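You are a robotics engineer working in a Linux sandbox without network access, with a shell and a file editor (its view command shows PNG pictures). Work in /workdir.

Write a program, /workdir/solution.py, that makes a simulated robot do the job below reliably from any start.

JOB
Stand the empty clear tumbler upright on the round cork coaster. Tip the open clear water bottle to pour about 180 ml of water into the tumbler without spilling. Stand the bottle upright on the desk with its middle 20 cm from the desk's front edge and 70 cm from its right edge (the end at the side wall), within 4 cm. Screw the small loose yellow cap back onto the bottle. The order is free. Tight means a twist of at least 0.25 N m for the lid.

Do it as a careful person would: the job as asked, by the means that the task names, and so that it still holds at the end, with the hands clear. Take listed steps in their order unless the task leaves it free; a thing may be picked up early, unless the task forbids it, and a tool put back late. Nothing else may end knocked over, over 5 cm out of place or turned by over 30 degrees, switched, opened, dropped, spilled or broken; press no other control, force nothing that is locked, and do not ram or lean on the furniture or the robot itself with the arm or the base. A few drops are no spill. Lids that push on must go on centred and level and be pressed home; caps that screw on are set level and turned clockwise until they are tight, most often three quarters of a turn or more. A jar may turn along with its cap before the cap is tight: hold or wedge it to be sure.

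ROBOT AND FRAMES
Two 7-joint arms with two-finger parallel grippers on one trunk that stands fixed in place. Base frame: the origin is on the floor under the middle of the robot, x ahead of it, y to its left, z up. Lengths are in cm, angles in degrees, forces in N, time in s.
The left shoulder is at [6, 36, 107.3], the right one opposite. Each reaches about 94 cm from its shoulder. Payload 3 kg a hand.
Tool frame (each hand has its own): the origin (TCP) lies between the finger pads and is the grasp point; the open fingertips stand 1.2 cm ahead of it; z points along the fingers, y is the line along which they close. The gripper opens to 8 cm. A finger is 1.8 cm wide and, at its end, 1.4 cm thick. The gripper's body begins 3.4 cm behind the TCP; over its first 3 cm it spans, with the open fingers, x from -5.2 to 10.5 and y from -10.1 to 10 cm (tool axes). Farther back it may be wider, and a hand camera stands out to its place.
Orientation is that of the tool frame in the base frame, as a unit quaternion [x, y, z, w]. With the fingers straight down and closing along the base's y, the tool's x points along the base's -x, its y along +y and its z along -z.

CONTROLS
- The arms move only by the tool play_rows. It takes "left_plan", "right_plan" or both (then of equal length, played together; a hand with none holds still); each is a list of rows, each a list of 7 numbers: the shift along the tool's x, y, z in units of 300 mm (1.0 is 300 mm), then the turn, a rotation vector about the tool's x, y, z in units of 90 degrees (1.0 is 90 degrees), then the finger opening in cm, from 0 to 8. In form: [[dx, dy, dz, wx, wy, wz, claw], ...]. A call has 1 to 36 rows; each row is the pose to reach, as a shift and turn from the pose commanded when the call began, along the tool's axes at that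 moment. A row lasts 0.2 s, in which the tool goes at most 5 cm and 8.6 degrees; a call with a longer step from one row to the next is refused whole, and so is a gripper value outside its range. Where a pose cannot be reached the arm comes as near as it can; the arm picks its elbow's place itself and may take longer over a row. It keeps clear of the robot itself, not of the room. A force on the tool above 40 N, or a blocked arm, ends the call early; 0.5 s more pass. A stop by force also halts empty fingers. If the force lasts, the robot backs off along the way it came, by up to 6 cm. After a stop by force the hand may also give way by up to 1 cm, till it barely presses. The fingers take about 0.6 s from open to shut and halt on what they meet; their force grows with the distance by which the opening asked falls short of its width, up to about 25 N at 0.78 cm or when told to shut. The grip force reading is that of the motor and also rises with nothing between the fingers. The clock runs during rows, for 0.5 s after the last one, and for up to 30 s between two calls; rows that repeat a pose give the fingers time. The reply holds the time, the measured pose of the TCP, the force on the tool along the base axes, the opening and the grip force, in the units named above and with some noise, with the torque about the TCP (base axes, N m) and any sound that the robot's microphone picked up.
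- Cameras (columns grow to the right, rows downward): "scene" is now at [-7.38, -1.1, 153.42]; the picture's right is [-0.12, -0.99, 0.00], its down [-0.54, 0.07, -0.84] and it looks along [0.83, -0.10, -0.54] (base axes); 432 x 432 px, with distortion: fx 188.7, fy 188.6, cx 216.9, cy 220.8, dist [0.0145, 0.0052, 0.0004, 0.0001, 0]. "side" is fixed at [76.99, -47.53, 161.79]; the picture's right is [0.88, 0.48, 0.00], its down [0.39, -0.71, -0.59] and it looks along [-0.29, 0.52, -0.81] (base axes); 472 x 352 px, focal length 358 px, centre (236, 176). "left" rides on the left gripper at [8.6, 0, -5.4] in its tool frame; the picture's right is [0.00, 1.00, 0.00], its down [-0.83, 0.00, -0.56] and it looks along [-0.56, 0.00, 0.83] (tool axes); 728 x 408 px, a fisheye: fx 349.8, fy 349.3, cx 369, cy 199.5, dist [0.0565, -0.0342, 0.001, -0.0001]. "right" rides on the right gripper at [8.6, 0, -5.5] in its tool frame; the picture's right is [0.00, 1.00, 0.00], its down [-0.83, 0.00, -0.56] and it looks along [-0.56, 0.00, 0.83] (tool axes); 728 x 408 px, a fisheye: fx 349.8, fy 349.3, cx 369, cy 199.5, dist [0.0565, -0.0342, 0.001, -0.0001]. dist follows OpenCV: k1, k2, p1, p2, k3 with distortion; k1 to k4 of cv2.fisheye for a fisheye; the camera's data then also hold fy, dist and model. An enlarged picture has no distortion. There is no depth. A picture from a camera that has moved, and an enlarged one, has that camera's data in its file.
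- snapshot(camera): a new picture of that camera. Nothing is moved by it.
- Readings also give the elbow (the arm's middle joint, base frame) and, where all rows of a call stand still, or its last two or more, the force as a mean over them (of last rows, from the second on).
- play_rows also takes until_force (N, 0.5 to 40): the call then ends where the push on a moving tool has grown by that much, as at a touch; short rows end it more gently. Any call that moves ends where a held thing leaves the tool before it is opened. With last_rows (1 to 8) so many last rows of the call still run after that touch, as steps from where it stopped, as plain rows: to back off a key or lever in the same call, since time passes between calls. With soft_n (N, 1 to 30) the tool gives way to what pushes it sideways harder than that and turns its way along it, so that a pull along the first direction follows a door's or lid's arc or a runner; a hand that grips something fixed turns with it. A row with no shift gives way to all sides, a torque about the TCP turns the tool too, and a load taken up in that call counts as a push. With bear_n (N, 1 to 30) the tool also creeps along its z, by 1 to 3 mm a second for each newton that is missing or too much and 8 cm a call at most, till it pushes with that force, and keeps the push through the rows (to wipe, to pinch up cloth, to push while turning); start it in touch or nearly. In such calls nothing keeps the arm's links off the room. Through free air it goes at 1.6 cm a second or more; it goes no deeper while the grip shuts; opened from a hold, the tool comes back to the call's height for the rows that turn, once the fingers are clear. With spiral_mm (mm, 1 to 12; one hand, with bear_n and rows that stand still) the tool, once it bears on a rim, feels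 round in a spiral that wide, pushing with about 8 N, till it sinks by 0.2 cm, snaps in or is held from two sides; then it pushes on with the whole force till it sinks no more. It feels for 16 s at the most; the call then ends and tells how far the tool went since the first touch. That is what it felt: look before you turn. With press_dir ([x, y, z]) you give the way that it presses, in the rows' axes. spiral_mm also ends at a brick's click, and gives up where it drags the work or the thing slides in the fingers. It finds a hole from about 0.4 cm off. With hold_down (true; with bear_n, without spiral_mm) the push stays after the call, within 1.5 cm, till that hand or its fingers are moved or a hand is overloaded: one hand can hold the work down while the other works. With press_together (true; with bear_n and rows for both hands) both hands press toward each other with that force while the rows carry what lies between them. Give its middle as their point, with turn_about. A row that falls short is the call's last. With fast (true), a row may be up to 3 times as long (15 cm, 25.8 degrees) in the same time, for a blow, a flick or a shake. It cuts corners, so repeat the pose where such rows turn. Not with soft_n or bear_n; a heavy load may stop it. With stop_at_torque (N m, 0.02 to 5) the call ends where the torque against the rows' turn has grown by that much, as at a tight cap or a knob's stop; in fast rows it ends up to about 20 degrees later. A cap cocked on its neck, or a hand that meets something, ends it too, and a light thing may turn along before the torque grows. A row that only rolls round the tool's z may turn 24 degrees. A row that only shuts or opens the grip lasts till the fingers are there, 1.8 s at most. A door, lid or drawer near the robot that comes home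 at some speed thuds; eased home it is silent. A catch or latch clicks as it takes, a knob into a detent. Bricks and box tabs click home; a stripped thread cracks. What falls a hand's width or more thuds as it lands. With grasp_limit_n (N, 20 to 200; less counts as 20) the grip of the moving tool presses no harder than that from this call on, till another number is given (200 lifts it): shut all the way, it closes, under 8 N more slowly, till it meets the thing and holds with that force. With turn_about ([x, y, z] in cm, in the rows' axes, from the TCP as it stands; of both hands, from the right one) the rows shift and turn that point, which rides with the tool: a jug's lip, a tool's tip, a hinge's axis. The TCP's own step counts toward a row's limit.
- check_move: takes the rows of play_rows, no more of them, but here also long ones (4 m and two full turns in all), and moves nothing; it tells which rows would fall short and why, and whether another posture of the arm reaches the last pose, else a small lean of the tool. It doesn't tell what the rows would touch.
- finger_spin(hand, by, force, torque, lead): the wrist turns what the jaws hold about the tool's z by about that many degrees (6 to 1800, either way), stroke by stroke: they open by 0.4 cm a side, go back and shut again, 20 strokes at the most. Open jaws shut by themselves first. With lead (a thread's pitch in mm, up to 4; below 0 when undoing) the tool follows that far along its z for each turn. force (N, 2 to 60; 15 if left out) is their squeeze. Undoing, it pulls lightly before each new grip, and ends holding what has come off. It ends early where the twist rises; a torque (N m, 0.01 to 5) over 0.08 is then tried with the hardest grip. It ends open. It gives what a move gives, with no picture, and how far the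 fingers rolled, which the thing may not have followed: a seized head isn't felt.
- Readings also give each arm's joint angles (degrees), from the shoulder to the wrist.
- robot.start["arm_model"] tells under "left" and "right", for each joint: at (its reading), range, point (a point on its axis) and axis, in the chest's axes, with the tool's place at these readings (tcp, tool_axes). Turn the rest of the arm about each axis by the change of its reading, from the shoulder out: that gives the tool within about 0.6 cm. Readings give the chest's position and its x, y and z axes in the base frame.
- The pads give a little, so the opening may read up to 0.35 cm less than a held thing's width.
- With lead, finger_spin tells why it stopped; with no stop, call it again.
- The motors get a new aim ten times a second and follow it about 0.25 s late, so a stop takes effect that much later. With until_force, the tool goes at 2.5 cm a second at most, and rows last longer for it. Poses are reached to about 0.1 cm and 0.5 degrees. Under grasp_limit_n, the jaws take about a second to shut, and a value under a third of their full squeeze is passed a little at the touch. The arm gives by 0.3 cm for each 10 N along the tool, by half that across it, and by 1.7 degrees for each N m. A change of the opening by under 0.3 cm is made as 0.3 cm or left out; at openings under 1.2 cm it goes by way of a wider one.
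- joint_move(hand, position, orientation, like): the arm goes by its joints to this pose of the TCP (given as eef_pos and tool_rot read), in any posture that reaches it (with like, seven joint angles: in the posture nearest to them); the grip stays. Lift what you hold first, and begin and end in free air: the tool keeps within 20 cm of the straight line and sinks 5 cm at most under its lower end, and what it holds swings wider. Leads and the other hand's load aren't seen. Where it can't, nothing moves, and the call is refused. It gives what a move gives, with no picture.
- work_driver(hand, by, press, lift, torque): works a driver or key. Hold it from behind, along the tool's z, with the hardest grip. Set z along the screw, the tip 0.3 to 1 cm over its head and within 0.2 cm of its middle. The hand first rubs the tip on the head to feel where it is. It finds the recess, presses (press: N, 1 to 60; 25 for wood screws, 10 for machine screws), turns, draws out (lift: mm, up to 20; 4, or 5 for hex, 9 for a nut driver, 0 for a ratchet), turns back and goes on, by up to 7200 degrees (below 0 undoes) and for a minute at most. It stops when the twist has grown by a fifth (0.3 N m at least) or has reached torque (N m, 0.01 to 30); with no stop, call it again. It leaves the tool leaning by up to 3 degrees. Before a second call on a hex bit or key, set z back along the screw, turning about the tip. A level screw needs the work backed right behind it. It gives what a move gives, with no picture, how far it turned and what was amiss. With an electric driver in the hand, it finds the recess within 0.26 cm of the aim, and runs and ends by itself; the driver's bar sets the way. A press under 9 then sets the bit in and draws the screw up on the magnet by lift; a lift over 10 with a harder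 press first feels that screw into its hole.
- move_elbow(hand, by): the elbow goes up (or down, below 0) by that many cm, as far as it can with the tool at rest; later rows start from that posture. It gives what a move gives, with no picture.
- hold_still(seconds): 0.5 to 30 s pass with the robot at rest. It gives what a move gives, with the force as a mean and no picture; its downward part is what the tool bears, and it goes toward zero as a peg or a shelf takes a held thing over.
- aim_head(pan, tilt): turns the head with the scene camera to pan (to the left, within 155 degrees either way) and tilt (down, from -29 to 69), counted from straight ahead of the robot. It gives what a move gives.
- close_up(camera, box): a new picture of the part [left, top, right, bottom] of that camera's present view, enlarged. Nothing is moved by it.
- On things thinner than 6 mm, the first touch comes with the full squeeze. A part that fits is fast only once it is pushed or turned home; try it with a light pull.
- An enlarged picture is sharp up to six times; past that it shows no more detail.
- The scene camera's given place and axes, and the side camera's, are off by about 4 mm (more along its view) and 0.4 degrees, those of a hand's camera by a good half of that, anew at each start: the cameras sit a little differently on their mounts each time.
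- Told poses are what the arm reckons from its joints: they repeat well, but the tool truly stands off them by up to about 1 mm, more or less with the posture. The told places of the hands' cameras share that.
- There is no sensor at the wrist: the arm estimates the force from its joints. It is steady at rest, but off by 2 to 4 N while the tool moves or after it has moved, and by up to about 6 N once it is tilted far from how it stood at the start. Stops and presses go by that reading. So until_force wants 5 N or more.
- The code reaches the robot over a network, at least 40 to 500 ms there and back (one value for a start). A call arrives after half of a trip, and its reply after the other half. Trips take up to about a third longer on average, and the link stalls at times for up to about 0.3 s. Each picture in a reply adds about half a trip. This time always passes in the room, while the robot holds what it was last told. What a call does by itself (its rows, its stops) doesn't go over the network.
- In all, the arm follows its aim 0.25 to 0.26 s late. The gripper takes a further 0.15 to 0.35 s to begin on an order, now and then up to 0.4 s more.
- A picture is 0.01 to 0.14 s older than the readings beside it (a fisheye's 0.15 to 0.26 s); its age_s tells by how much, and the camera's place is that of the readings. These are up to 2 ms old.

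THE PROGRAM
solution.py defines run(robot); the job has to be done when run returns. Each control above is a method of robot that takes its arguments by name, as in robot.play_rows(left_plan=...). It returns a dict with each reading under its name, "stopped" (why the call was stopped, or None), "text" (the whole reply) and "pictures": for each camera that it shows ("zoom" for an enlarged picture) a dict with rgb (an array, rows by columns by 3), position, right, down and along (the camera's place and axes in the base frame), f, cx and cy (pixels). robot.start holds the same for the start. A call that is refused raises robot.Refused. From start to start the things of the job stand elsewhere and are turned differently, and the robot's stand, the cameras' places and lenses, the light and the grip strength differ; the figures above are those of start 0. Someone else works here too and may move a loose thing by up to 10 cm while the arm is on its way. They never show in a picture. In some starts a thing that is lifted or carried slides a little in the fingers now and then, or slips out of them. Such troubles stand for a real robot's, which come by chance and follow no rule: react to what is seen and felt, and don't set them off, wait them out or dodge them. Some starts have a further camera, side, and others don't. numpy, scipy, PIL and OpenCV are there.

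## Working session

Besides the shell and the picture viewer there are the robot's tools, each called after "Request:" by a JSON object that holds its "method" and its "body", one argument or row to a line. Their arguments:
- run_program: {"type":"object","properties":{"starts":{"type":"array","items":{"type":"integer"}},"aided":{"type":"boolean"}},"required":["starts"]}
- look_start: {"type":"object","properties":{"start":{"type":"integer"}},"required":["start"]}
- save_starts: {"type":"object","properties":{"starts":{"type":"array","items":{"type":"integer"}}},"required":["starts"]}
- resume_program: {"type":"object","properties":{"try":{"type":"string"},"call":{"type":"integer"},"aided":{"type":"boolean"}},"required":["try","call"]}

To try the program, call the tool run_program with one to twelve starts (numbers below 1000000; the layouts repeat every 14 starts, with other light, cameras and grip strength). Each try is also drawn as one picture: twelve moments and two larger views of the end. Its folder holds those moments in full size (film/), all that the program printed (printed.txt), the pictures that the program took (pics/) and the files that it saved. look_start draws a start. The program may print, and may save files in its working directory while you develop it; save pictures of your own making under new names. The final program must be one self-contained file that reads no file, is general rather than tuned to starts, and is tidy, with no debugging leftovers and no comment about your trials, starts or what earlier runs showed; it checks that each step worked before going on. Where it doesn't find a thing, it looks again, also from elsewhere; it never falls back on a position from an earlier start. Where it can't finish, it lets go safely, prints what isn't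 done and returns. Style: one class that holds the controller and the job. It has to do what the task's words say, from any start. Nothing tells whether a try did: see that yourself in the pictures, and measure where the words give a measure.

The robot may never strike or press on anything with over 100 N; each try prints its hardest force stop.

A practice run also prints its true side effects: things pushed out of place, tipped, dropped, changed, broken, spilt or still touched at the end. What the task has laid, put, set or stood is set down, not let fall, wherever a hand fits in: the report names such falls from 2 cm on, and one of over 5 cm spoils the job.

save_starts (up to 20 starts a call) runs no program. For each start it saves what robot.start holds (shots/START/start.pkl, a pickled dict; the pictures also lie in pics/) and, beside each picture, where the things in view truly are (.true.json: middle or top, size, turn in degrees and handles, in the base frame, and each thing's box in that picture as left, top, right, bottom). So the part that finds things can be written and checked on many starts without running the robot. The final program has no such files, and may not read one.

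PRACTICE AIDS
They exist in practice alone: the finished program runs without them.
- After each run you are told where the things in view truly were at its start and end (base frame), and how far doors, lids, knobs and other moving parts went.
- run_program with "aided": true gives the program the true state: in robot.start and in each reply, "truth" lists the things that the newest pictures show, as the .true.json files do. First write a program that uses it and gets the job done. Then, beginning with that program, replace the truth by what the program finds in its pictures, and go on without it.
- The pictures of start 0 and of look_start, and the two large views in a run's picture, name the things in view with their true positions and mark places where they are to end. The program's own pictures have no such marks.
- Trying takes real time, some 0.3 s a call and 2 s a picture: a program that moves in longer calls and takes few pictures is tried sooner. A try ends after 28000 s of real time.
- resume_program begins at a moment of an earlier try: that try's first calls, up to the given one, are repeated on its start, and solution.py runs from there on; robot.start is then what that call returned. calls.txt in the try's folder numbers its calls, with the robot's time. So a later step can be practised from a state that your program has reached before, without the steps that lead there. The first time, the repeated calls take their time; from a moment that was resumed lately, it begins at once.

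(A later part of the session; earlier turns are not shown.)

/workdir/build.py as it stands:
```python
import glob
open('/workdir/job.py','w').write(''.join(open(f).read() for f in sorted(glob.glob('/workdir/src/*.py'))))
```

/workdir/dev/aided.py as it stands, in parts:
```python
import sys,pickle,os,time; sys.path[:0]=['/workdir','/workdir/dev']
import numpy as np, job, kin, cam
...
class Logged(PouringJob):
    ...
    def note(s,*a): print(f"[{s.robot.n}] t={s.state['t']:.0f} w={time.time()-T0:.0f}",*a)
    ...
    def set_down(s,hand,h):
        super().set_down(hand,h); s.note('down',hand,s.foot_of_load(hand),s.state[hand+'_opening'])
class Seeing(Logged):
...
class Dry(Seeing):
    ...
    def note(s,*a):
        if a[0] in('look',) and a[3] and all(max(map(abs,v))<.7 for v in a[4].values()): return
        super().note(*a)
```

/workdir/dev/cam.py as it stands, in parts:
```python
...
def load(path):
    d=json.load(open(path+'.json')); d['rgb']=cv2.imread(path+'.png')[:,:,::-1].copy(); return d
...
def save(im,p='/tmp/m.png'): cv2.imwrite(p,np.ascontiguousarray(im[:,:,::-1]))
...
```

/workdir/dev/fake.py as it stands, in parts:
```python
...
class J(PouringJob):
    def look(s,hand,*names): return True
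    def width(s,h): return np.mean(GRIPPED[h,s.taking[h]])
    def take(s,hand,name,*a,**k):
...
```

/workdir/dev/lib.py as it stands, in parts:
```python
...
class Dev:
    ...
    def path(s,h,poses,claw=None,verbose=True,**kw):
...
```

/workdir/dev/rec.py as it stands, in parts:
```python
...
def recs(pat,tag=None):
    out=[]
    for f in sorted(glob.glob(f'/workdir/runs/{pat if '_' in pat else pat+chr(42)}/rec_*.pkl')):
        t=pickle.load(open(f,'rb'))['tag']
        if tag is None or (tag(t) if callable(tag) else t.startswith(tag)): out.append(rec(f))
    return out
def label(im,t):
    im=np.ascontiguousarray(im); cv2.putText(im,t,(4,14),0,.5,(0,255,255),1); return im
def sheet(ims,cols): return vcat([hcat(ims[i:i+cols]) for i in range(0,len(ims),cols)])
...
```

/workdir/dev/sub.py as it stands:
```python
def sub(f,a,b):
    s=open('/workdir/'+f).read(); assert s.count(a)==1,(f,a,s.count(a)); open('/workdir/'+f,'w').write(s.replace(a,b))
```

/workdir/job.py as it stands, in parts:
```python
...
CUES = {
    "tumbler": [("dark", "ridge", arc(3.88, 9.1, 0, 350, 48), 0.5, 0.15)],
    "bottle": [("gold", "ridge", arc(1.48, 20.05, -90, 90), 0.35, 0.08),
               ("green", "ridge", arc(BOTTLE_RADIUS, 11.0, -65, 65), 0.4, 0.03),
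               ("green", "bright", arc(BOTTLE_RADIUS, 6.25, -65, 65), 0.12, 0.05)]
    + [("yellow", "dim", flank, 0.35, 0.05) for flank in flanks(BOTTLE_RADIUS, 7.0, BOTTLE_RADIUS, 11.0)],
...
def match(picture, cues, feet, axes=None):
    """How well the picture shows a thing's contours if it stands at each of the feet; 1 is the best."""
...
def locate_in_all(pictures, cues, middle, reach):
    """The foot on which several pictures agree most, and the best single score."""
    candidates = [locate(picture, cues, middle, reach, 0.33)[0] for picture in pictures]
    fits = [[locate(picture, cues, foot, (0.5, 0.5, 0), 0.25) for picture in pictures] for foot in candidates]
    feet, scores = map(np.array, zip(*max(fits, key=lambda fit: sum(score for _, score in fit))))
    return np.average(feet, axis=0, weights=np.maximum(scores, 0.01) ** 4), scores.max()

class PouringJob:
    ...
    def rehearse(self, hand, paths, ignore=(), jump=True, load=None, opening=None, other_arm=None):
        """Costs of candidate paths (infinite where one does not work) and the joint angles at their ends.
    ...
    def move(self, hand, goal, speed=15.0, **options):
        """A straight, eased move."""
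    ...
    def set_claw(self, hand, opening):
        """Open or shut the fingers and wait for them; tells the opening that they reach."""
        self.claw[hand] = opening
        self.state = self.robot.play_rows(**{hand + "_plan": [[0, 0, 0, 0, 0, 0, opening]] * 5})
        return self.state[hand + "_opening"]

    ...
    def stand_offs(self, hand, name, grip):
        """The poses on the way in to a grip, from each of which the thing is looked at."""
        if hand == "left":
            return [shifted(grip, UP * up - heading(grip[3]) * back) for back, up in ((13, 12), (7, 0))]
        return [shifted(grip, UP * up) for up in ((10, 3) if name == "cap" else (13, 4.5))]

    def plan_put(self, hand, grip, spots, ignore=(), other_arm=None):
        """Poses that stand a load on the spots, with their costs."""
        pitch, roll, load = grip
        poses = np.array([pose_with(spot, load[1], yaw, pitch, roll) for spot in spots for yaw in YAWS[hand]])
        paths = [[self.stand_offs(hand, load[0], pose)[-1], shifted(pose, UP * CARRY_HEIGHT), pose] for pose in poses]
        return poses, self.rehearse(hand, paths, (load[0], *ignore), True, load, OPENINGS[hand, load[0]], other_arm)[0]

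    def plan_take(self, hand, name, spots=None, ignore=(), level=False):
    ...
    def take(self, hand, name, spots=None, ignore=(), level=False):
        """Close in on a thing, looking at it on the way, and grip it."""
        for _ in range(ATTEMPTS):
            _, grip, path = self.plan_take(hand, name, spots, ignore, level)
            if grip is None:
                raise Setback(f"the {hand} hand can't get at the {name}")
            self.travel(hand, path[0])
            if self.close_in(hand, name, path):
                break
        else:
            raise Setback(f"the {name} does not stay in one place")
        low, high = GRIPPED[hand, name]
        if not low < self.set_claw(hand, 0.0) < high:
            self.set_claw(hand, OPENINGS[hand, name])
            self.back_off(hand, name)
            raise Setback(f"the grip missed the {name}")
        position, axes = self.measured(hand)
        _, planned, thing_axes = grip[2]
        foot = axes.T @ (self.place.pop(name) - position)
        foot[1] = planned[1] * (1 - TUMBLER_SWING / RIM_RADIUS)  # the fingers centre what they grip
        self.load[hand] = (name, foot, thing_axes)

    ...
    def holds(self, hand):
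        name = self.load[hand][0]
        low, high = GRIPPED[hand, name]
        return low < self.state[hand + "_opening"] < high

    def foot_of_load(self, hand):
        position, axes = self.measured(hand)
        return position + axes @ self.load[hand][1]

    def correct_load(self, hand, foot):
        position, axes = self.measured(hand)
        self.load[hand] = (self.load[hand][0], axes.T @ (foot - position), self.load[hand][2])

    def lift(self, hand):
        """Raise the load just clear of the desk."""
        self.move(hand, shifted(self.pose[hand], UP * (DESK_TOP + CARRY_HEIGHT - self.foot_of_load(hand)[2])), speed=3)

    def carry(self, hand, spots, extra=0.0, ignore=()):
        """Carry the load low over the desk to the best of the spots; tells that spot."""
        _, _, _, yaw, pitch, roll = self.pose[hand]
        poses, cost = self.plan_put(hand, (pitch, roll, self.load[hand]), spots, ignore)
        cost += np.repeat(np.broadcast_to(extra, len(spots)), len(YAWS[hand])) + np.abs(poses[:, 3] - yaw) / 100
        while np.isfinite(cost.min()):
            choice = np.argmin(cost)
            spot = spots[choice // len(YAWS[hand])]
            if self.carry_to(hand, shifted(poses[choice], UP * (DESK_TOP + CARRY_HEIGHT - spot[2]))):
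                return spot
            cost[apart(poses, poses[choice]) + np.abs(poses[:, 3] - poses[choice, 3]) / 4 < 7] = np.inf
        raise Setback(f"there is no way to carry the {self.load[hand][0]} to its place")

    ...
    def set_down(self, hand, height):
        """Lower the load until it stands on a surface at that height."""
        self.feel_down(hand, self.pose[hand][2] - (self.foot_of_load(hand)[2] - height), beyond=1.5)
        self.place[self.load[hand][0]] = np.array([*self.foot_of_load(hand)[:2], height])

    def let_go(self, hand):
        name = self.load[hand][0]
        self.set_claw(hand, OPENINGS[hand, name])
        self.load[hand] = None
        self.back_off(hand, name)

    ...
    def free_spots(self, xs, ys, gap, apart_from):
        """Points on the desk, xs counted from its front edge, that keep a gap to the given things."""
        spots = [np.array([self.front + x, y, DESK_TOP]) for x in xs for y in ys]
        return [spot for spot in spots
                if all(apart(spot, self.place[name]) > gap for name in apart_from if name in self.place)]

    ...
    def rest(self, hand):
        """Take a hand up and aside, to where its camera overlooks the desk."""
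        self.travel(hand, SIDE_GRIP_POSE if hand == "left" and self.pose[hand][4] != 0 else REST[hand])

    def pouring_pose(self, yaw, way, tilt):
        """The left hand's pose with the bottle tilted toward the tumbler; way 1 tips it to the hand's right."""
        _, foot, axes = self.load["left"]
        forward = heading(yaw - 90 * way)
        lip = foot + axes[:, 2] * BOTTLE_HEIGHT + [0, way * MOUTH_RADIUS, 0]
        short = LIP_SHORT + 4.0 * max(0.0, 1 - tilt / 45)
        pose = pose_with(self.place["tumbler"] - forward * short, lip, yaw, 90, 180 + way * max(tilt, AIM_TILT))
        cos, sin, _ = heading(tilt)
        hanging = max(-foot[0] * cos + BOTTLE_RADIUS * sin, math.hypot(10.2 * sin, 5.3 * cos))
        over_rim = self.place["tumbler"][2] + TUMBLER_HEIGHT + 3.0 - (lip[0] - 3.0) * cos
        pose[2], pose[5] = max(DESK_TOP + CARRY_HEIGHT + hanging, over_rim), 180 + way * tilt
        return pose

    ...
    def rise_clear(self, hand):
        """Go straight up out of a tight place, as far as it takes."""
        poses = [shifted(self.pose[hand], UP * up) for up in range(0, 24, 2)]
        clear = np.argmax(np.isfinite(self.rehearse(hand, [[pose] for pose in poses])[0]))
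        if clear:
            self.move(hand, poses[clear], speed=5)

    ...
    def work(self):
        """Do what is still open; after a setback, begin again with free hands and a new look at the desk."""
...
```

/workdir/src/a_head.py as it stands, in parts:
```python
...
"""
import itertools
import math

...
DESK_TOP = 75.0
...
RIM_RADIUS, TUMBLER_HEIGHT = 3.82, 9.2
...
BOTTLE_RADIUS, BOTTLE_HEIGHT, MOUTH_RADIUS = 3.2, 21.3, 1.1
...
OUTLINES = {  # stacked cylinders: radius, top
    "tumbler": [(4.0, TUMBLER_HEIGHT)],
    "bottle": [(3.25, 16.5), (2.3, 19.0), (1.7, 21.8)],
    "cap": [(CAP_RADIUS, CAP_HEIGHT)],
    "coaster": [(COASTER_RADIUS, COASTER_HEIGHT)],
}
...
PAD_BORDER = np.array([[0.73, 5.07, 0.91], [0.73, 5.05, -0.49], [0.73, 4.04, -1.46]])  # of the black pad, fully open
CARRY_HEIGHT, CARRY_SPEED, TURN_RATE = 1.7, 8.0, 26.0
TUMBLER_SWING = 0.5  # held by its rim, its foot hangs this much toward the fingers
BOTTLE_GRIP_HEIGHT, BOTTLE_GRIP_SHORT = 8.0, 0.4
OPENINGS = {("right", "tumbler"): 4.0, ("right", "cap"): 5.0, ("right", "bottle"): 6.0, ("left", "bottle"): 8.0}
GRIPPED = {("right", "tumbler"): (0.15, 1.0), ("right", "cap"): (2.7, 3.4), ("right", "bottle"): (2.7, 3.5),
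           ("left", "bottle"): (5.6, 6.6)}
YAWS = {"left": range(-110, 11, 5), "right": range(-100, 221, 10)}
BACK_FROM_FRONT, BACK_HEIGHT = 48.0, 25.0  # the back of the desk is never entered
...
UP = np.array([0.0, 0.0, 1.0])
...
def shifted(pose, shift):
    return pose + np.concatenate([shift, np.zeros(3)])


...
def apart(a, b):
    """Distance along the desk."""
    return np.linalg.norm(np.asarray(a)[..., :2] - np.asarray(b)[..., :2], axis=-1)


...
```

View /tmp/m.png

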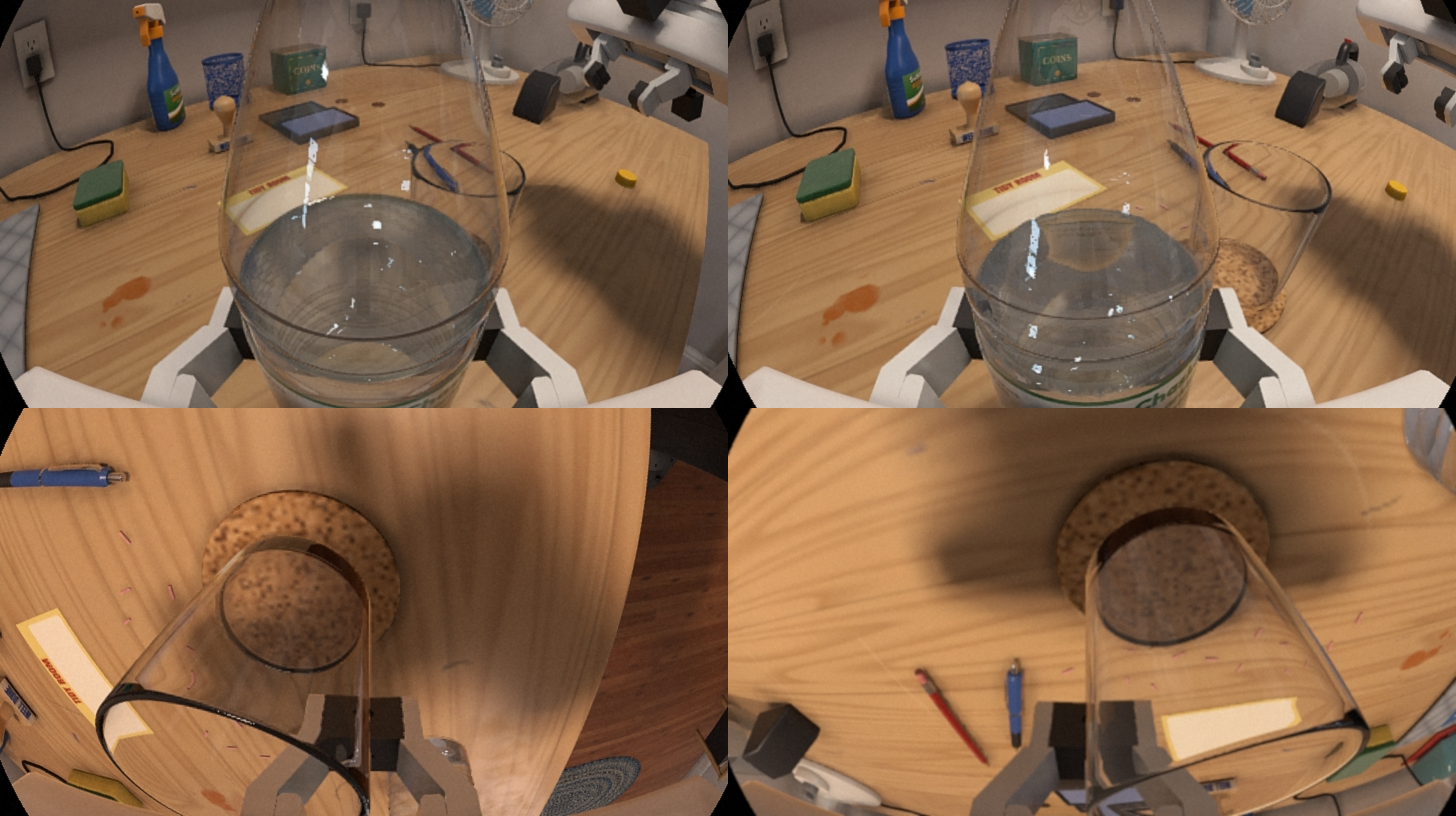

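```bash
cd /workdir; cat > /tmp/e.py <<'E'
import sys,re; sys.path.insert(0,'/workdir/dev')
from sub import sub
sub('src/a_head.py','''CARRY_HEIGHT, CARRY_SPEED, TURN_RATE = 1.7, 8.0, 26.0''','''CARRY_SPEED, TURN_RATE = 8.0, 26.0''')
sub('src/a_head.py','''OPENINGS = {("right", "tumbler"): 4.0, ("right", "cap"): 5.0, ("right", "bottle"): 6.0, ("left", "bottle"): 8.0}
GRIPPED = {("right", "tumbler"): (0.15, 1.0), ("right", "cap"): (2.7, 3.4), ("right", "bottle"): (2.7, 3.5),
           ("left", "bottle"): (5.6, 6.6)}
''','''# The opening on the way in, the least and the most that a good grip reads, and the height of carrying:
# a deep grip leaves a thing room to slide, a shallow one keeps its fall short.
Hold = collections.namedtuple("Hold", "opening least most height")
HOLDS = {("right", "tumbler"): Hold(4.0, 0.15, 1.0, 3.3), ("right", "cap"): Hold(5.0, 2.7, 3.4, 1.7),
         ("right", "bottle"): Hold(6.0, 2.7, 3.5, 1.7), ("left", "bottle"): Hold(8.0, 5.6, 6.6, 3.5)}
''')
sub('src/a_head.py','import itertools\n','import collections\nimport itertools\n')
sub('src/e_handle.py','''        paths = [[self.stand_offs(hand, load[0], pose)[-1], shifted(pose, UP * CARRY_HEIGHT), pose] for pose in poses]
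        return poses, self.rehearse(hand, paths, (load[0], *ignore), True, load, OPENINGS[hand, load[0]], other_arm)[0]
''','''        name, hold = load[0], HOLDS[hand, load[0]]
        paths = [[self.stand_offs(hand, name, pose)[-1], shifted(pose, UP * hold.height), pose] for pose in poses]
        return poses, self.rehearse(hand, paths, (name, *ignore), True, load, hold.opening, other_arm)[0]
''')
sub('src/e_handle.py','''        low, high = GRIPPED[hand, name]
        if not low < self.set_claw(hand, 0.0) < high:
            self.set_claw(hand, OPENINGS[hand, name])
''','''        hold = HOLDS[hand, name]
        if not hold.least < self.set_claw(hand, 0.0) < hold.most:
            self.set_claw(hand, hold.opening)
''')
sub('src/e_handle.py','''        name = self.load[hand][0]
        low, high = GRIPPED[hand, name]
        return low < self.state[hand + "_opening"] < high
''','''        hold = HOLDS[hand, self.load[hand][0]]
        return hold.least < self.state[hand + "_opening"] < hold.most
''')
sub('src/e_handle.py','''    def lift(self, hand):
        """Raise the load just clear of the desk."""
        self.move(hand, shifted(self.pose[hand], UP * (DESK_TOP + CARRY_HEIGHT - self.foot_of_load(hand)[2])), speed=3)
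''','''    def carry_height(self, hand):
        return DESK_TOP + HOLDS[hand, self.load[hand][0]].height

    def lift(self, hand):
        self.move(hand, shifted(self.pose[hand], UP * (self.carry_height(hand) - self.foot_of_load(hand)[2])), speed=3)
''')
sub('src/e_handle.py','UP * (DESK_TOP + CARRY_HEIGHT - spot[2])','UP * (self.carry_height(hand) - spot[2])')
sub('src/f_job.py','''        hanging = max(-foot[0] * cos + BOTTLE_RADIUS * sin, math.hypot(10.2 * sin, 5.3 * cos))
        over_rim = self.place["tumbler"][2] + TUMBLER_HEIGHT + 3.0 - (lip[0] - 3.0) * cos
        pose[2], pose[5] = max(DESK_TOP + CARRY_HEIGHT + hanging, over_rim), 180 + way * tilt
''','''        foot_clear = self.carry_height("left") - foot[0] * cos + BOTTLE_RADIUS * sin
        hand_clear = DESK_TOP + 1.7 + math.hypot(10.2 * sin, 5.3 * cos)
        rim_clear = self.place["tumbler"][2] + TUMBLER_HEIGHT + 3.0 - (lip[0] - 3.0) * cos
        pose[2], pose[5] = max(foot_clear, hand_clear, rim_clear), 180 + way * tilt
''')
sub('src/g_rest.py','''                name = self.load[hand][0]
                if self.holds(hand) and name not in self.place:
                    self.rise_clear(hand)
                    foot = self.foot_of_load(hand)
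                    spots = self.free_spots(range(6, 30, 4), range(-44, 30, 4), 11.0, tuple(OUTLINES))
                    spots = sorted(spots, key=lambda spot: apart(spot, foot))[:12]
                    self.carry(hand, spots, apart(np.array(spots), foot) / 10)
                    self.set_down(hand, DESK_TOP)
                self.let_go(hand)
            self.rise_clear(hand)
            self.rest(hand)
''','''                if self.holds(hand) and self.load[hand][0] not in self.place:
                    self.put_aside(hand)
                self.let_go(hand)
            self.rise_clear(hand)
            self.rest(hand)

    def put_aside(self, hand):
        """Stand a load down where it hangs or, if there is no room, on a free spot nearby."""
        foot = self.foot_of_load(hand)
        below = shifted(self.pose[hand], UP * (DESK_TOP - foot[2]))
        if foot[0] < self.front + 5 or self.rehearse(hand, [[below]], jump=False)[0][0] > 5:
            self.rise_clear(hand)
            spots = self.free_spots(range(6, 30, 4), range(-44, 30, 4), 11.0, tuple(OUTLINES))
            spots = sorted(spots, key=lambda spot: apart(spot, foot))[:12]
            self.carry(hand, spots, apart(spots, foot) / 10)
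        self.set_down(hand, DESK_TOP)
''')
import glob
for f in glob.glob('/workdir/src/*.py'):
    s=open(f).read(); s=re.sub(r'OPENINGS\[([^\]]*)\]',r'HOLDS[\1].opening',s); open(f,'w').write(s)
sub('dev/fake.py','np.mean(GRIPPED[h,s.taking[h]])','np.mean(HOLDS[h,s.taking[h]][1:3])')
E
python /tmp/e.py; python build.py; grep -n "CARRY_HEIGHT\|GRIPPED\|OPENINGS" job.py dev/aided.py; awk 'length>120{print FILENAME":"FNR": "length}' src/*.py; cd dev;  time python batch.py 0 42
```

```text
src/f_job.py:102: 122
src/f_job.py:104: 121
src/f_job.py:200: 124
src/g_rest.py:211: 121
18 FAIL place_tumbler: the right hand can't get at the tumbler cpu2 sim32 n16 | r:cap[20.  0.] put[ 72. -36.]y20 {'coaster': [88.0, 5.3]}
31 FAIL pour_water: the left hand can't get at the bottle cpu2 sim61 n31 | r:cap[10.  0.] put[ 66. -36.]y20 r:tumbler[20.  0.] put[ 64.9 -11.9]y20 {'bottle': [98.7, 16.0]}
41 FAIL fit_cap: the right hand can't get at the cap cpu4 sim94 n39 | r:tumbler[10.  0.] put[62.7  0.2]y40 l:bottle[-40.  90.] pour(-65, 1) view50,12 put[ 59. -18.]y-45 {'bottle': [65.9, 14.0]}
failed 3 of 42
real	1m53.948s
user	3m40.494s
sys	0m0.606s
```

```bash
cd /workdir; cat >> dev/aided.py <<'E'
def logged_run(cls,robot,words=('SLIP','MOVED','Setback','heard','SLID')):
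    import contextlib
    with open('log.txt','w') as f, contextlib.redirect_stdout(f): cls(robot).work()
    L=open('log.txt').read().split('\n'); print('\n'.join([l[:170] for l in L if any(w in l for w in words)][:8]+L[-2:]))
E
python - <<'E'
import sys; sys.path.insert(0,'/workdir/dev')
from sub import sub
sub('dev/aided.py',"""s.note('down',hand,s.foot_of_load(hand),s.state[hand+'_opening'])""","""s.note('down' if abs(s.foot_of_load(hand)[2]-h)<.4 else 'SLID down',hand,s.load[hand][0],s.foot_of_load(hand),s.state[hand+'_opening'])""")
E
cat > solution.py <<'E'
import sys; sys.path.insert(0,'/workdir/dev')
import aided
aided.job.ROUNDS=5
def run(robot): aided.logged_run(aided.Dry,robot)
E
```

```text
(no output)
```

Request:
{"method": "run_program", "body": {
  "starts": [116,128,140,141,142,143,144,145,146,147,148,149],
  "aided": true
}}

```text
start 116: the program ran to its end; ended at 236 s after 118 calls; force stops 0; side effects: none; picture: runs/031_start116/film.png
truly, at the start (base frame, cm): tumbler middle [62.8, -4.9, 79.6], turned 15.0 degrees; coaster top [79.5, 0.4, 75.6], turned -90.0 degrees; water bottle middle [78.5, 15.4, 85.6], turned -90.0 degrees; desk top [100.5, 3.0, 75.0], turned -90.0 degrees; lid middle [69.0, 5.4, 75.6], turned -90.0 degrees
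truly, at the end (base frame, cm): tumbler middle [79.4, 0.2, 80.2], turned 34.0 degrees; coaster top [79.6, 0.4, 75.6], turned -90.0 degrees; water bottle middle [78.4, -9.3, 85.6], turned -89.0 degrees; desk top [100.5, 3.0, 75.0], turned -90.0 degrees; lid middle [78.4, -9.3, 96.0], turned 32.0 degrees
truly, parts that move: desk left drawer slides from 0 (shut) to 380 (open) mm: 0 at the start, 0 to 0 on the way, 0 at the end; desk right drawer slides from 0 (shut) to 380 (open) mm: 0 at the start, 0 to 0 on the way, 0 at the end; hand vacuum power button slides from 0 (shut) to 2 (open) mm: -0 at the start, -0 to -0 on the way, -0 at the end; desk cleaner bottle trigger turns from 0 (shut) to 20 (open) degrees: -0 at the start, -0 to -0 on the way, -0 at the end
[23] t=42 w=87 MOVED? tumbler [62.73 -5.08 75.  ] -> [ 64.54 -15.81  75.  ]
Done, with 180 ml

start 128: the program ran to its end; ended at 251 s after 119 calls; force stops 0; side effects: none; picture: runs/031_start128/film.png
truly, at the start (base frame, cm): tumbler middle [71.8, -17.4, 79.6], turned -133.0 degrees; coaster top [84.5, -4.3, 75.6], turned -90.0 degrees; water bottle middle [77.4, 10.4, 85.6], turned -93.0 degrees; desk top [105.5, -2.0, 75.0], turned -90.0 degrees
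truly, at the end (base frame, cm): tumbler middle [84.0, -4.5, 80.2], turned 163.0 degrees; coaster top [84.6, -4.2, 75.6], turned -90.0 degrees; water bottle middle [83.2, -14.4, 85.6], turned -95.0 degrees; desk top [105.5, -2.0, 75.0], turned -90.0 degrees; lid middle [83.2, -14.4, 96.0], turned 28.0 degrees
truly, parts that move: desk left drawer slides from 0 (shut) to 380 (open) mm: 0 at the start, 0 to 0 on the way, 0 at the end; desk right drawer slides from 0 (shut) to 380 (open) mm: 0 at the start, 0 to 0 on the way, 0 at the end; desk cleaner bottle trigger turns from 0 (shut) to 20 (open) degrees: -0 at the start, -0 to -0 on the way, -0 at the end; hand vacuum power button slides from 0 (shut) to 2 (open) mm: -0 at the start, -0 to -0 on the way, -0 at the end
Done, with 180 ml

start 140: the program ran to its end; ended at 309 s after 156 calls; force stops 0; side effects: none; picture: runs/031_start140/film.png
truly, at the start (base frame, cm): tumbler middle [62.1, -23.7, 79.6], turned -44.0 degrees; coaster top [76.8, 1.3, 75.6], turned -92.0 degrees; water bottle middle [71.5, 17.8, 85.6], turned -5.0 degrees; desk top [100.5, 3.0, 75.0], turned -90.0 degrees
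truly, at the end (base frame, cm): tumbler middle [76.5, 1.2, 80.2], turned -27.0 degrees; coaster top [76.8, 1.3, 75.6], turned -92.0 degrees; water bottle middle [78.3, -8.8, 85.6], turned -12.0 degrees; desk top [100.5, 3.0, 75.0], turned -90.0 degrees; lid middle [78.3, -8.8, 96.0], turned 30.0 degrees
truly, parts that move: desk left drawer slides from 0 (shut) to 380 (open) mm: 0 at the start, 0 to 0 on the way, 0 at the end; desk right drawer slides from 0 (shut) to 380 (open) mm: 0 at the start, 0 to 0 on the way, 0 at the end; hand vacuum power button slides from 0 (shut) to 2 (open) mm: -0 at the start, -0 to -0 on the way, -0 at the end; desk fan speed dial turns from 0 (shut) to 120 (open) degrees: 0 at the start, 0 to 0 on the way, 0 at the end; desk cleaner bottle trigger turns from 0 (shut) to 20 (open) degrees: -0 at the start, -0 to -0 on the way, -0 at the end
[17] t=32 w=78 SLIP right cap [ 78.53 -13.21  78.15  81.79  12.     0.  ] the cap slipped out {'centre': [76.8, -11.5, 75.6], 'tilt': 0}
Setback: the cap slipped out
[37] t=67 w=150 SLIP right cap [ 78.43 -28.48  78.05  21.56   0.     0.  ] the cap slipped out {'centre': [79.9, -22.5, 75.6], 'tilt': 0}
Setback: the cap slipped out
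[143] t=286 w=736 MOVED? coaster [76.49  1.21 75.  ] -> [78.07  2.32 75.  ]
Done, with 180 ml

start 141: the program ran to its end; ended at 333 s after 143 calls; force stops 0; side effects: none; picture: runs/031_start141/film.png
truly, at the start (base frame, cm): tumbler middle [78.2, -21.9, 79.6], turned -76.0 degrees; coaster top [63.7, 13.7, 75.6], turned 26.0 degrees; water bottle middle [80.1, 9.4, 85.6], turned -75.0 degrees; desk top [100.5, -2.0, 75.0], turned -90.0 degrees; coaster middle [63.7, 13.7, 75.3], turned 26.0 degrees; lid middle [69.0, 1.7, 75.6], turned -90.0 degrees
truly, at the end (base frame, cm): tumbler middle [63.6, 13.4, 80.2], turned -72.0 degrees; coaster top [63.7, 13.7, 75.6], turned 26.0 degrees; water bottle middle [78.2, -14.2, 85.6], turned -35.0 degrees; desk top [100.5, -2.0, 75.0], turned -90.0 degrees; lid middle [78.2, -14.2, 96.0], turned 33.0 degrees
truly, parts that move: desk left drawer slides from 0 (shut) to 380 (open) mm: 0 at the start, 0 to 0 on the way, 0 at the end; desk right drawer slides from 0 (shut) to 380 (open) mm: 0 at the start, 0 to 0 on the way, 0 at the end; hand vacuum power button slides from 0 (shut) to 2 (open) mm: -0 at the start, -0 to -0 on the way, -0 at the end
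Setback: the coaster is no longer where it was seen
Done, with 180 ml

start 142: the program ran to its end; ended at 279 s after 116 calls; force stops 0; side effects: none; picture: runs/031_start142/film.png
truly, at the start (base frame, cm): tumbler middle [71.8, -17.4, 79.6], turned -133.0 degrees; coaster top [84.5, -4.3, 75.6], turned -90.0 degrees; water bottle middle [77.4, 10.4, 85.6], turned -93.0 degrees; desk top [105.5, -2.0, 75.0], turned -90.0 degrees
truly, at the end (base frame, cm): tumbler middle [84.4, -4.6, 80.2], turned 166.0 degrees; coaster top [84.5, -4.2, 75.6], turned -90.0 degrees; water bottle middle [83.2, -14.4, 85.6], turned -106.0 degrees; desk top [105.5, -2.0, 75.0], turned -90.0 degrees; lid middle [83.2, -14.4, 96.0], turned 23.0 degrees
truly, parts that move: desk left drawer slides from 0 (shut) to 380 (open) mm: 0 at the start, 0 to 0 on the way, 0 at the end; desk right drawer slides from 0 (shut) to 380 (open) mm: 0 at the start, 0 to 0 on the way, 0 at the end; hand vacuum power button slides from 0 (shut) to 2 (open) mm: -0 at the start, -0 to -0 on the way, -0 at the end; desk cleaner bottle trigger turns from 0 (shut) to 20 (open) degrees: -0 at the start, -0 to -0 on the way, -0 at the end
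Done, with 180 ml

start 143: the program ran to its end; ended at 237 s after 116 calls; force stops 0; side effects: none; picture: runs/031_start143/film.png
truly, at the start (base frame, cm): tumbler middle [74.9, -25.1, 79.6], turned -39.0 degrees; coaster top [64.9, -11.9, 75.6], turned 80.0 degrees; water bottle middle [91.1, 12.5, 85.6], turned 125.0 degrees; desk top [100.5, -2.0, 75.0], turned -90.0 degrees
truly, at the end (base frame, cm): tumbler middle [64.7, -12.1, 80.2], turned -38.0 degrees; coaster top [64.9, -11.9, 75.6], turned 80.0 degrees; water bottle middle [78.0, -13.9, 85.6], turned 106.0 degrees; desk top [100.5, -2.0, 75.0], turned -90.0 degrees; lid middle [78.0, -13.9, 96.0], turned 41.0 degrees; coaster middle [64.9, -11.9, 75.3], turned 80.0 degrees
truly, parts that move: desk left drawer slides from 0 (shut) to 380 (open) mm: 0 at the start, 0 to 0 on the way, 0 at the end; desk right drawer slides from 0 (shut) to 380 (open) mm: 0 at the start, 0 to 0 on the way, 0 at the end; hand vacuum power button slides from 0 (shut) to 2 (open) mm: -0 at the start, -0 to -0 on the way, -0 at the end; desk cleaner bottle trigger turns from 0 (shut) to 20 (open) degrees: -0 at the start, -0 to -0 on the way, -0 at the end
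Done, with 180 ml

start 144: the program ran to its end; ended at 241 s after 118 calls; force stops 0; side effects: none; picture: runs/031_start144/film.png
truly, at the start (base frame, cm): tumbler middle [62.8, -4.9, 79.6], turned 15.0 degrees; coaster top [79.5, 0.4, 75.6], turned -90.0 degrees; water bottle middle [78.5, 15.4, 85.6], turned -90.0 degrees; desk top [100.5, 3.0, 75.0], turned -90.0 degrees
truly, at the end (base frame, cm): tumbler middle [79.4, 0.3, 80.2], turned 75.0 degrees; coaster top [79.7, 0.4, 75.6], turned -90.0 degrees; water bottle middle [78.0, -8.9, 85.6], turned -91.0 degrees; desk top [100.5, 3.0, 75.0], turned -90.0 degrees; lid middle [78.0, -8.9, 96.0], turned 30.0 degrees
truly, parts that move: desk left drawer slides from 0 (shut) to 380 (open) mm: 0 at the start, 0 to 0 on the way, 0 at the end; desk right drawer slides from 0 (shut) to 380 (open) mm: 0 at the start, 0 to 0 on the way, 0 at the end; hand vacuum power button slides from 0 (shut) to 2 (open) mm: -0 at the start, -0 to -0 on the way, -0 at the end; desk cleaner bottle trigger turns from 0 (shut) to 20 (open) degrees: -0 at the start, -0 to -0 on the way, -0 at the end
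Done, with 180 ml

start 145: the program ran to its end; ended at 260 s after 124 calls; force stops 0; side effects: none; picture: runs/031_start145/film.png
truly, at the start (base frame, cm): tumbler middle [69.0, -11.7, 79.6], turned 35.0 degrees; coaster top [79.5, 0.9, 75.6], turned -90.0 degrees; water bottle middle [74.9, 14.0, 85.6], turned 95.0 degrees; desk top [100.5, 3.0, 75.0], turned -90.0 degrees; lid middle [69.0, 5.9, 75.6], turned -90.0 degrees
truly, at the end (base frame, cm): tumbler middle [79.2, 0.6, 80.2], turned 72.0 degrees; coaster top [79.5, 0.9, 75.6], turned -90.0 degrees; water bottle middle [77.7, -9.1, 85.6], turned 90.0 degrees; desk top [100.5, 3.0, 75.0], turned -90.0 degrees; lid middle [77.7, -9.1, 96.0], turned 38.0 degrees
truly, parts that move: desk left drawer slides from 0 (shut) to 380 (open) mm: 0 at the start, 0 to 0 on the way, 0 at the end; desk right drawer slides from 0 (shut) to 380 (open) mm: 0 at the start, 0 to 0 on the way, 0 at the end; hand vacuum power button slides from 0 (shut) to 2 (open) mm: -0 at the start, -0 to -0 on the way, -0 at the end; desk cleaner bottle trigger turns from 0 (shut) to 20 (open) degrees: -0 at the start, -0 to -0 on the way, -0 at the end
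[28] t=56 w=116 MOVED? tumbler [ 68.94 -11.73  75.  ] -> [ 65.97 -15.76  75.  ]
Done, with 180 ml

start 146: the program ran to its end; ended at 278 s after 116 calls; force stops 0; side effects: none; picture: runs/031_start146/film.png
truly, at the start (base frame, cm): tumbler middle [69.1, -19.5, 79.6], turned -4.0 degrees; coaster top [79.5, -2.0, 75.6], turned -90.0 degrees; water bottle middle [71.5, 13.4, 85.6], turned -121.0 degrees; desk top [100.5, -2.0, 75.0], turned -90.0 degrees
truly, at the end (base frame, cm): tumbler middle [79.2, -1.9, 80.2], turned 0.0 degrees; water bottle middle [78.2, -13.4, 85.6], turned -129.0 degrees; desk top [100.5, -2.0, 75.0], turned -90.0 degrees; lid middle [78.2, -13.4, 96.0], turned 32.0 degrees
truly, parts that move: desk left drawer slides from 0 (shut) to 380 (open) mm: 0 at the start, 0 to 0 on the way, 0 at the end; desk right drawer slides from 0 (shut) to 380 (open) mm: 0 at the start, 0 to 0 on the way, 0 at the end; hand vacuum power button slides from 0 (shut) to 2 (open) mm: -0 at the start, -0 to -0 on the way, -0 at the end; desk cleaner bottle trigger turns from 0 (shut) to 20 (open) degrees: -0 at the start, -0 to -0 on the way, -0 at the end
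Done, with 180 ml

start 147: the program ran to its end; ended at 239 s after 116 calls; force stops 0; side effects: none; picture: runs/031_start147/film.png
truly, at the start (base frame, cm): tumbler middle [75.8, -42.4, 79.6], turned -87.0 degrees; coaster top [69.9, -6.7, 75.6], turned -167.0 degrees; water bottle middle [82.0, 14.2, 85.6], turned 93.0 degrees; desk top [105.5, 3.0, 75.0], turned -90.0 degrees
truly, at the end (base frame, cm): tumbler middle [69.7, -6.7, 80.2], turned -83.0 degrees; coaster top [69.9, -6.7, 75.6], turned -167.0 degrees; water bottle middle [82.6, -8.5, 85.6], turned 91.0 degrees; desk top [105.5, 3.0, 75.0], turned -90.0 degrees; lid middle [82.6, -8.5, 96.0], turned -66.0 degrees
truly, parts that move: desk left drawer slides from 0 (shut) to 380 (open) mm: 0 at the start, 0 to 0 on the way, 0 at the end; desk right drawer slides from 0 (shut) to 380 (open) mm: 0 at the start, 0 to 0 on the way, 0 at the end; desk fan speed dial turns from 0 (shut) to 120 (open) degrees: 0 at the start, 0 to 0 on the way, 0 at the end; desk fan vanes turns from 0 (shut) to 180 (open) degrees: 0 at the start, 0 to 0 on the way, 0 at the end; hand vacuum power button slides from 0 (shut) to 2 (open) mm: -0 at the start, -0 to -0 on the way, -0 at the end
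[26] t=49 w=107 MOVED? tumbler [ 75.79 -42.39  75.  ] -> [ 70.64 -45.04  75.  ]
[65] t=124 w=276 SLID down left bottle [72.63  6.02 77.27] 5.88
Done, with 180 ml

start 148: the program ran to its end; ended at 248 s after 117 calls; force stops 0; side effects: none; picture: runs/031_start148/film.png
truly, at the start (base frame, cm): tumbler middle [80.1, -18.6, 79.6], turned -71.0 degrees; coaster top [76.7, 8.0, 75.6], turned -90.0 degrees; water bottle middle [75.7, 23.0, 85.6], turned -90.0 degrees; desk top [100.5, 8.0, 75.0], turned -90.0 degrees; lid middle [66.2, 13.0, 75.6], turned -90.0 degrees
truly, at the end (base frame, cm): tumbler middle [76.7, 7.9, 80.2], turned -143.0 degrees; coaster top [76.8, 8.0, 75.6], turned -90.0 degrees; water bottle middle [77.6, -3.6, 85.6], turned -108.0 degrees; desk top [100.5, 8.0, 75.0], turned -90.0 degrees; lid middle [77.6, -3.6, 96.0], turned 22.0 degrees
truly, parts that move: desk left drawer slides from 0 (shut) to 380 (open) mm: 0 at the start, 0 to 0 on the way, 0 at the end; desk right drawer slides from 0 (shut) to 380 (open) mm: 0 at the start, 0 to 0 on the way, 0 at the end; hand vacuum power button slides from 0 (shut) to 2 (open) mm: -0 at the start, -0 to -0 on the way, -0 at the end; desk fan speed dial turns from 0 (shut) to 120 (open) degrees: 0 at the start, 0 to 0 on the way, 0 at the end; desk cleaner bottle trigger turns from 0 (shut) to 20 (open) degrees: -0 at the start, -0 to -0 on the way, -0 at the end
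Done, with 180 ml

start 149: the program ran to its end; ended at 261 s after 124 calls; force stops 0; side effects: none; picture: runs/031_start149/film.png
truly, at the start (base frame, cm): tumbler middle [66.3, -29.2, 79.6], turned -139.0 degrees; coaster top [78.8, 6.2, 75.6], turned 80.0 degrees; water bottle middle [94.0, 20.8, 85.6], turned 61.0 degrees; desk top [100.5, 3.0, 75.0], turned -90.0 degrees
truly, at the end (base frame, cm): tumbler middle [79.2, 5.9, 80.2], turned -135.0 degrees; coaster top [78.8, 6.2, 75.6], turned 80.0 degrees; water bottle middle [78.3, -9.3, 85.6], turned 38.0 degrees; desk top [100.5, 3.0, 75.0], turned -90.0 degrees; lid middle [78.3, -9.3, 96.0], turned 35.0 degrees
truly, parts that move: desk left drawer slides from 0 (shut) to 380 (open) mm: 0 at the start, 0 to 0 on the way, 0 at the end; desk right drawer slides from 0 (shut) to 380 (open) mm: 0 at the start, 0 to 0 on the way, 0 at the end; hand vacuum power button slides from 0 (shut) to 2 (open) mm: -0 at the start, -0 to -0 on the way, -0 at the end; desk fan speed dial turns from 0 (shut) to 120 (open) degrees: 0 at the start, 0 to 0 on the way, 0 at the end; desk fan vanes turns from 0 (shut) to 180 (open) degrees: 0 at the start, 0 to 0 on the way, 0 at the end; desk cleaner bottle trigger turns from 0 (shut) to 20 (open) degrees: -0 at the start, -0 to -0 on the way, -0 at the end
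[26] t=51 w=106 MOVED? tumbler [ 66.25 -29.46  75.  ] -> [ 69.97 -37.91  75.  ]
Done, with 180 ml
```

```bash
cd /workdir; cut -c1-200 runs/031_start141/log.txt | head -16; cat > /tmp/s.py <<'E'
import sys; sys.path.insert(0,'/workdir/dev')
from rec import *
import job
from job import *
R=[d for d in recs('031_*','look coaster') if d['load']['right']]; ims=[]
for d in R:
    c=foot(d,'coaster'); g,s=locate_in_all([d['pic']],CUES['coaster'],d['place']['coaster'],(12,12,0))
    print(d['file'][14:27],d['n'],d['camera'],g-c,round(s,2),round(match(d['pic'],CUES['coaster'],c[None])[0],2))
    if '141' in d['file']: ims.append(label(d['pic']['rgb'],str(d['n'])))
save(sheet(ims,2))
E
python /tmp/s.py
```

```text
[6] t=8 w=13 survey {'coaster': [63.6, 13.5], 'tumbler': [78.1, -22.1], 'bottle': [80.0, 9.2], 'cap': [69.0, 1.5]} err {'coaster': (-0.1, -0.2, 0.0), 'tumbler': (-0.1, -0.2, 0.0), 'bottle': (-0.1, -0.
[14] t=30 w=38 took right cap [68.91  1.65 76.35 10.    0.    0.  ] 3.03
[19] t=43 w=66 down right cap [ 71.93 -36.03  75.01] 3.03
[31] t=67 w=104 took right tumbler [ 77.06 -18.43  82.1   20.     0.     0.  ] 0.48
[35] t=76 w=131 look right ('coaster',) False {'coaster': (-0.1, -0.2, 0.0)}
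[36] t=76 w=136 look left ('coaster',) False {'coaster': (-0.1, -0.2, 0.0)}
Setback: the coaster is no longer where it was seen
[38] t=83 w=155 down right tumbler [63.92 -0.01 75.11] 0.48
[46] t=97 w=190 survey {'coaster': [63.6, 13.5], 'bottle': [80.0, 9.2], 'cap': [71.8, -36.0], 'tumbler': [63.8, -0.2]} err {'coaster': (-0.1, -0.2, 0.0), 'bottle': (-0.1, -0.2, 0.0), 'tumbler': (-0.2,
[55] t=118 w=237 took right tumbler [63.43  3.58 82.1  10.    0.    0.  ] 0.41
[60] t=128 w=265 down right tumbler [63.77 13.46 75.74] 0.41
[75] t=163 w=333 took left bottle [ 80.11   9.47  83.   -75.    90.   180.  ] 5.98
[76] t=163 w=336 pour plan ((-50, 1), array([57.49,  2.59, 91.16, 60.  , 40.  ,  0.  ]))
[87] t=198 w=420 down left bottle [63.99 -5.98 75.  ] 5.98
[97] t=220 w=475 took right cap [ 71.81 -35.8   76.35  10.     0.     0.  ] 3.06
[103] t=230 w=509 cap True [ 0.2  -0.2  22.71] true (array([ 0.3 , -0.2 , 22.64]), 0, 0) load [-0.01 -0.01  1.29]
031_start116/ 35 right [-0.16 -0.11  0.  ] 0.58 0.5
031_start128/ 35 right [-0.61 -0.4   0.  ] 0.48 0.28
031_start140/ 72 right [-0.75  0.03  0.  ] 0.5 0.39
031_start141/ 35 right [1.55 0.39 0.  ] 0.49 0.32
031_start141/ 36 left [-3.57 -3.86  0.  ] 0.41 0.29
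031_start141/ 59 right [-0.09  0.42  0.  ] 0.51 0.37
031_start142/ 35 right [-0.58 -0.25  0.  ] 0.51 0.29
031_start143/ 35 right [-0.41  0.24  0.  ] 0.52 0.33
031_start144/ 35 right [-0.26  0.08  0.  ] 0.56 0.48
031_start145/ 41 right [-0.34 -0.05  0.  ] 0.56 0.45
031_start146/ 35 right [-0.32 -0.25  0.  ] 0.48 0.4
031_start147/ 39 right [0.29 0.58 0.  ] 0.55 0.38
031_start148/ 35 right [-0.49  0.23  0.  ] 0.52 0.35
031_start149/ 39 right [-0.52 -0.36  0.  ] 0.54 0.35
```

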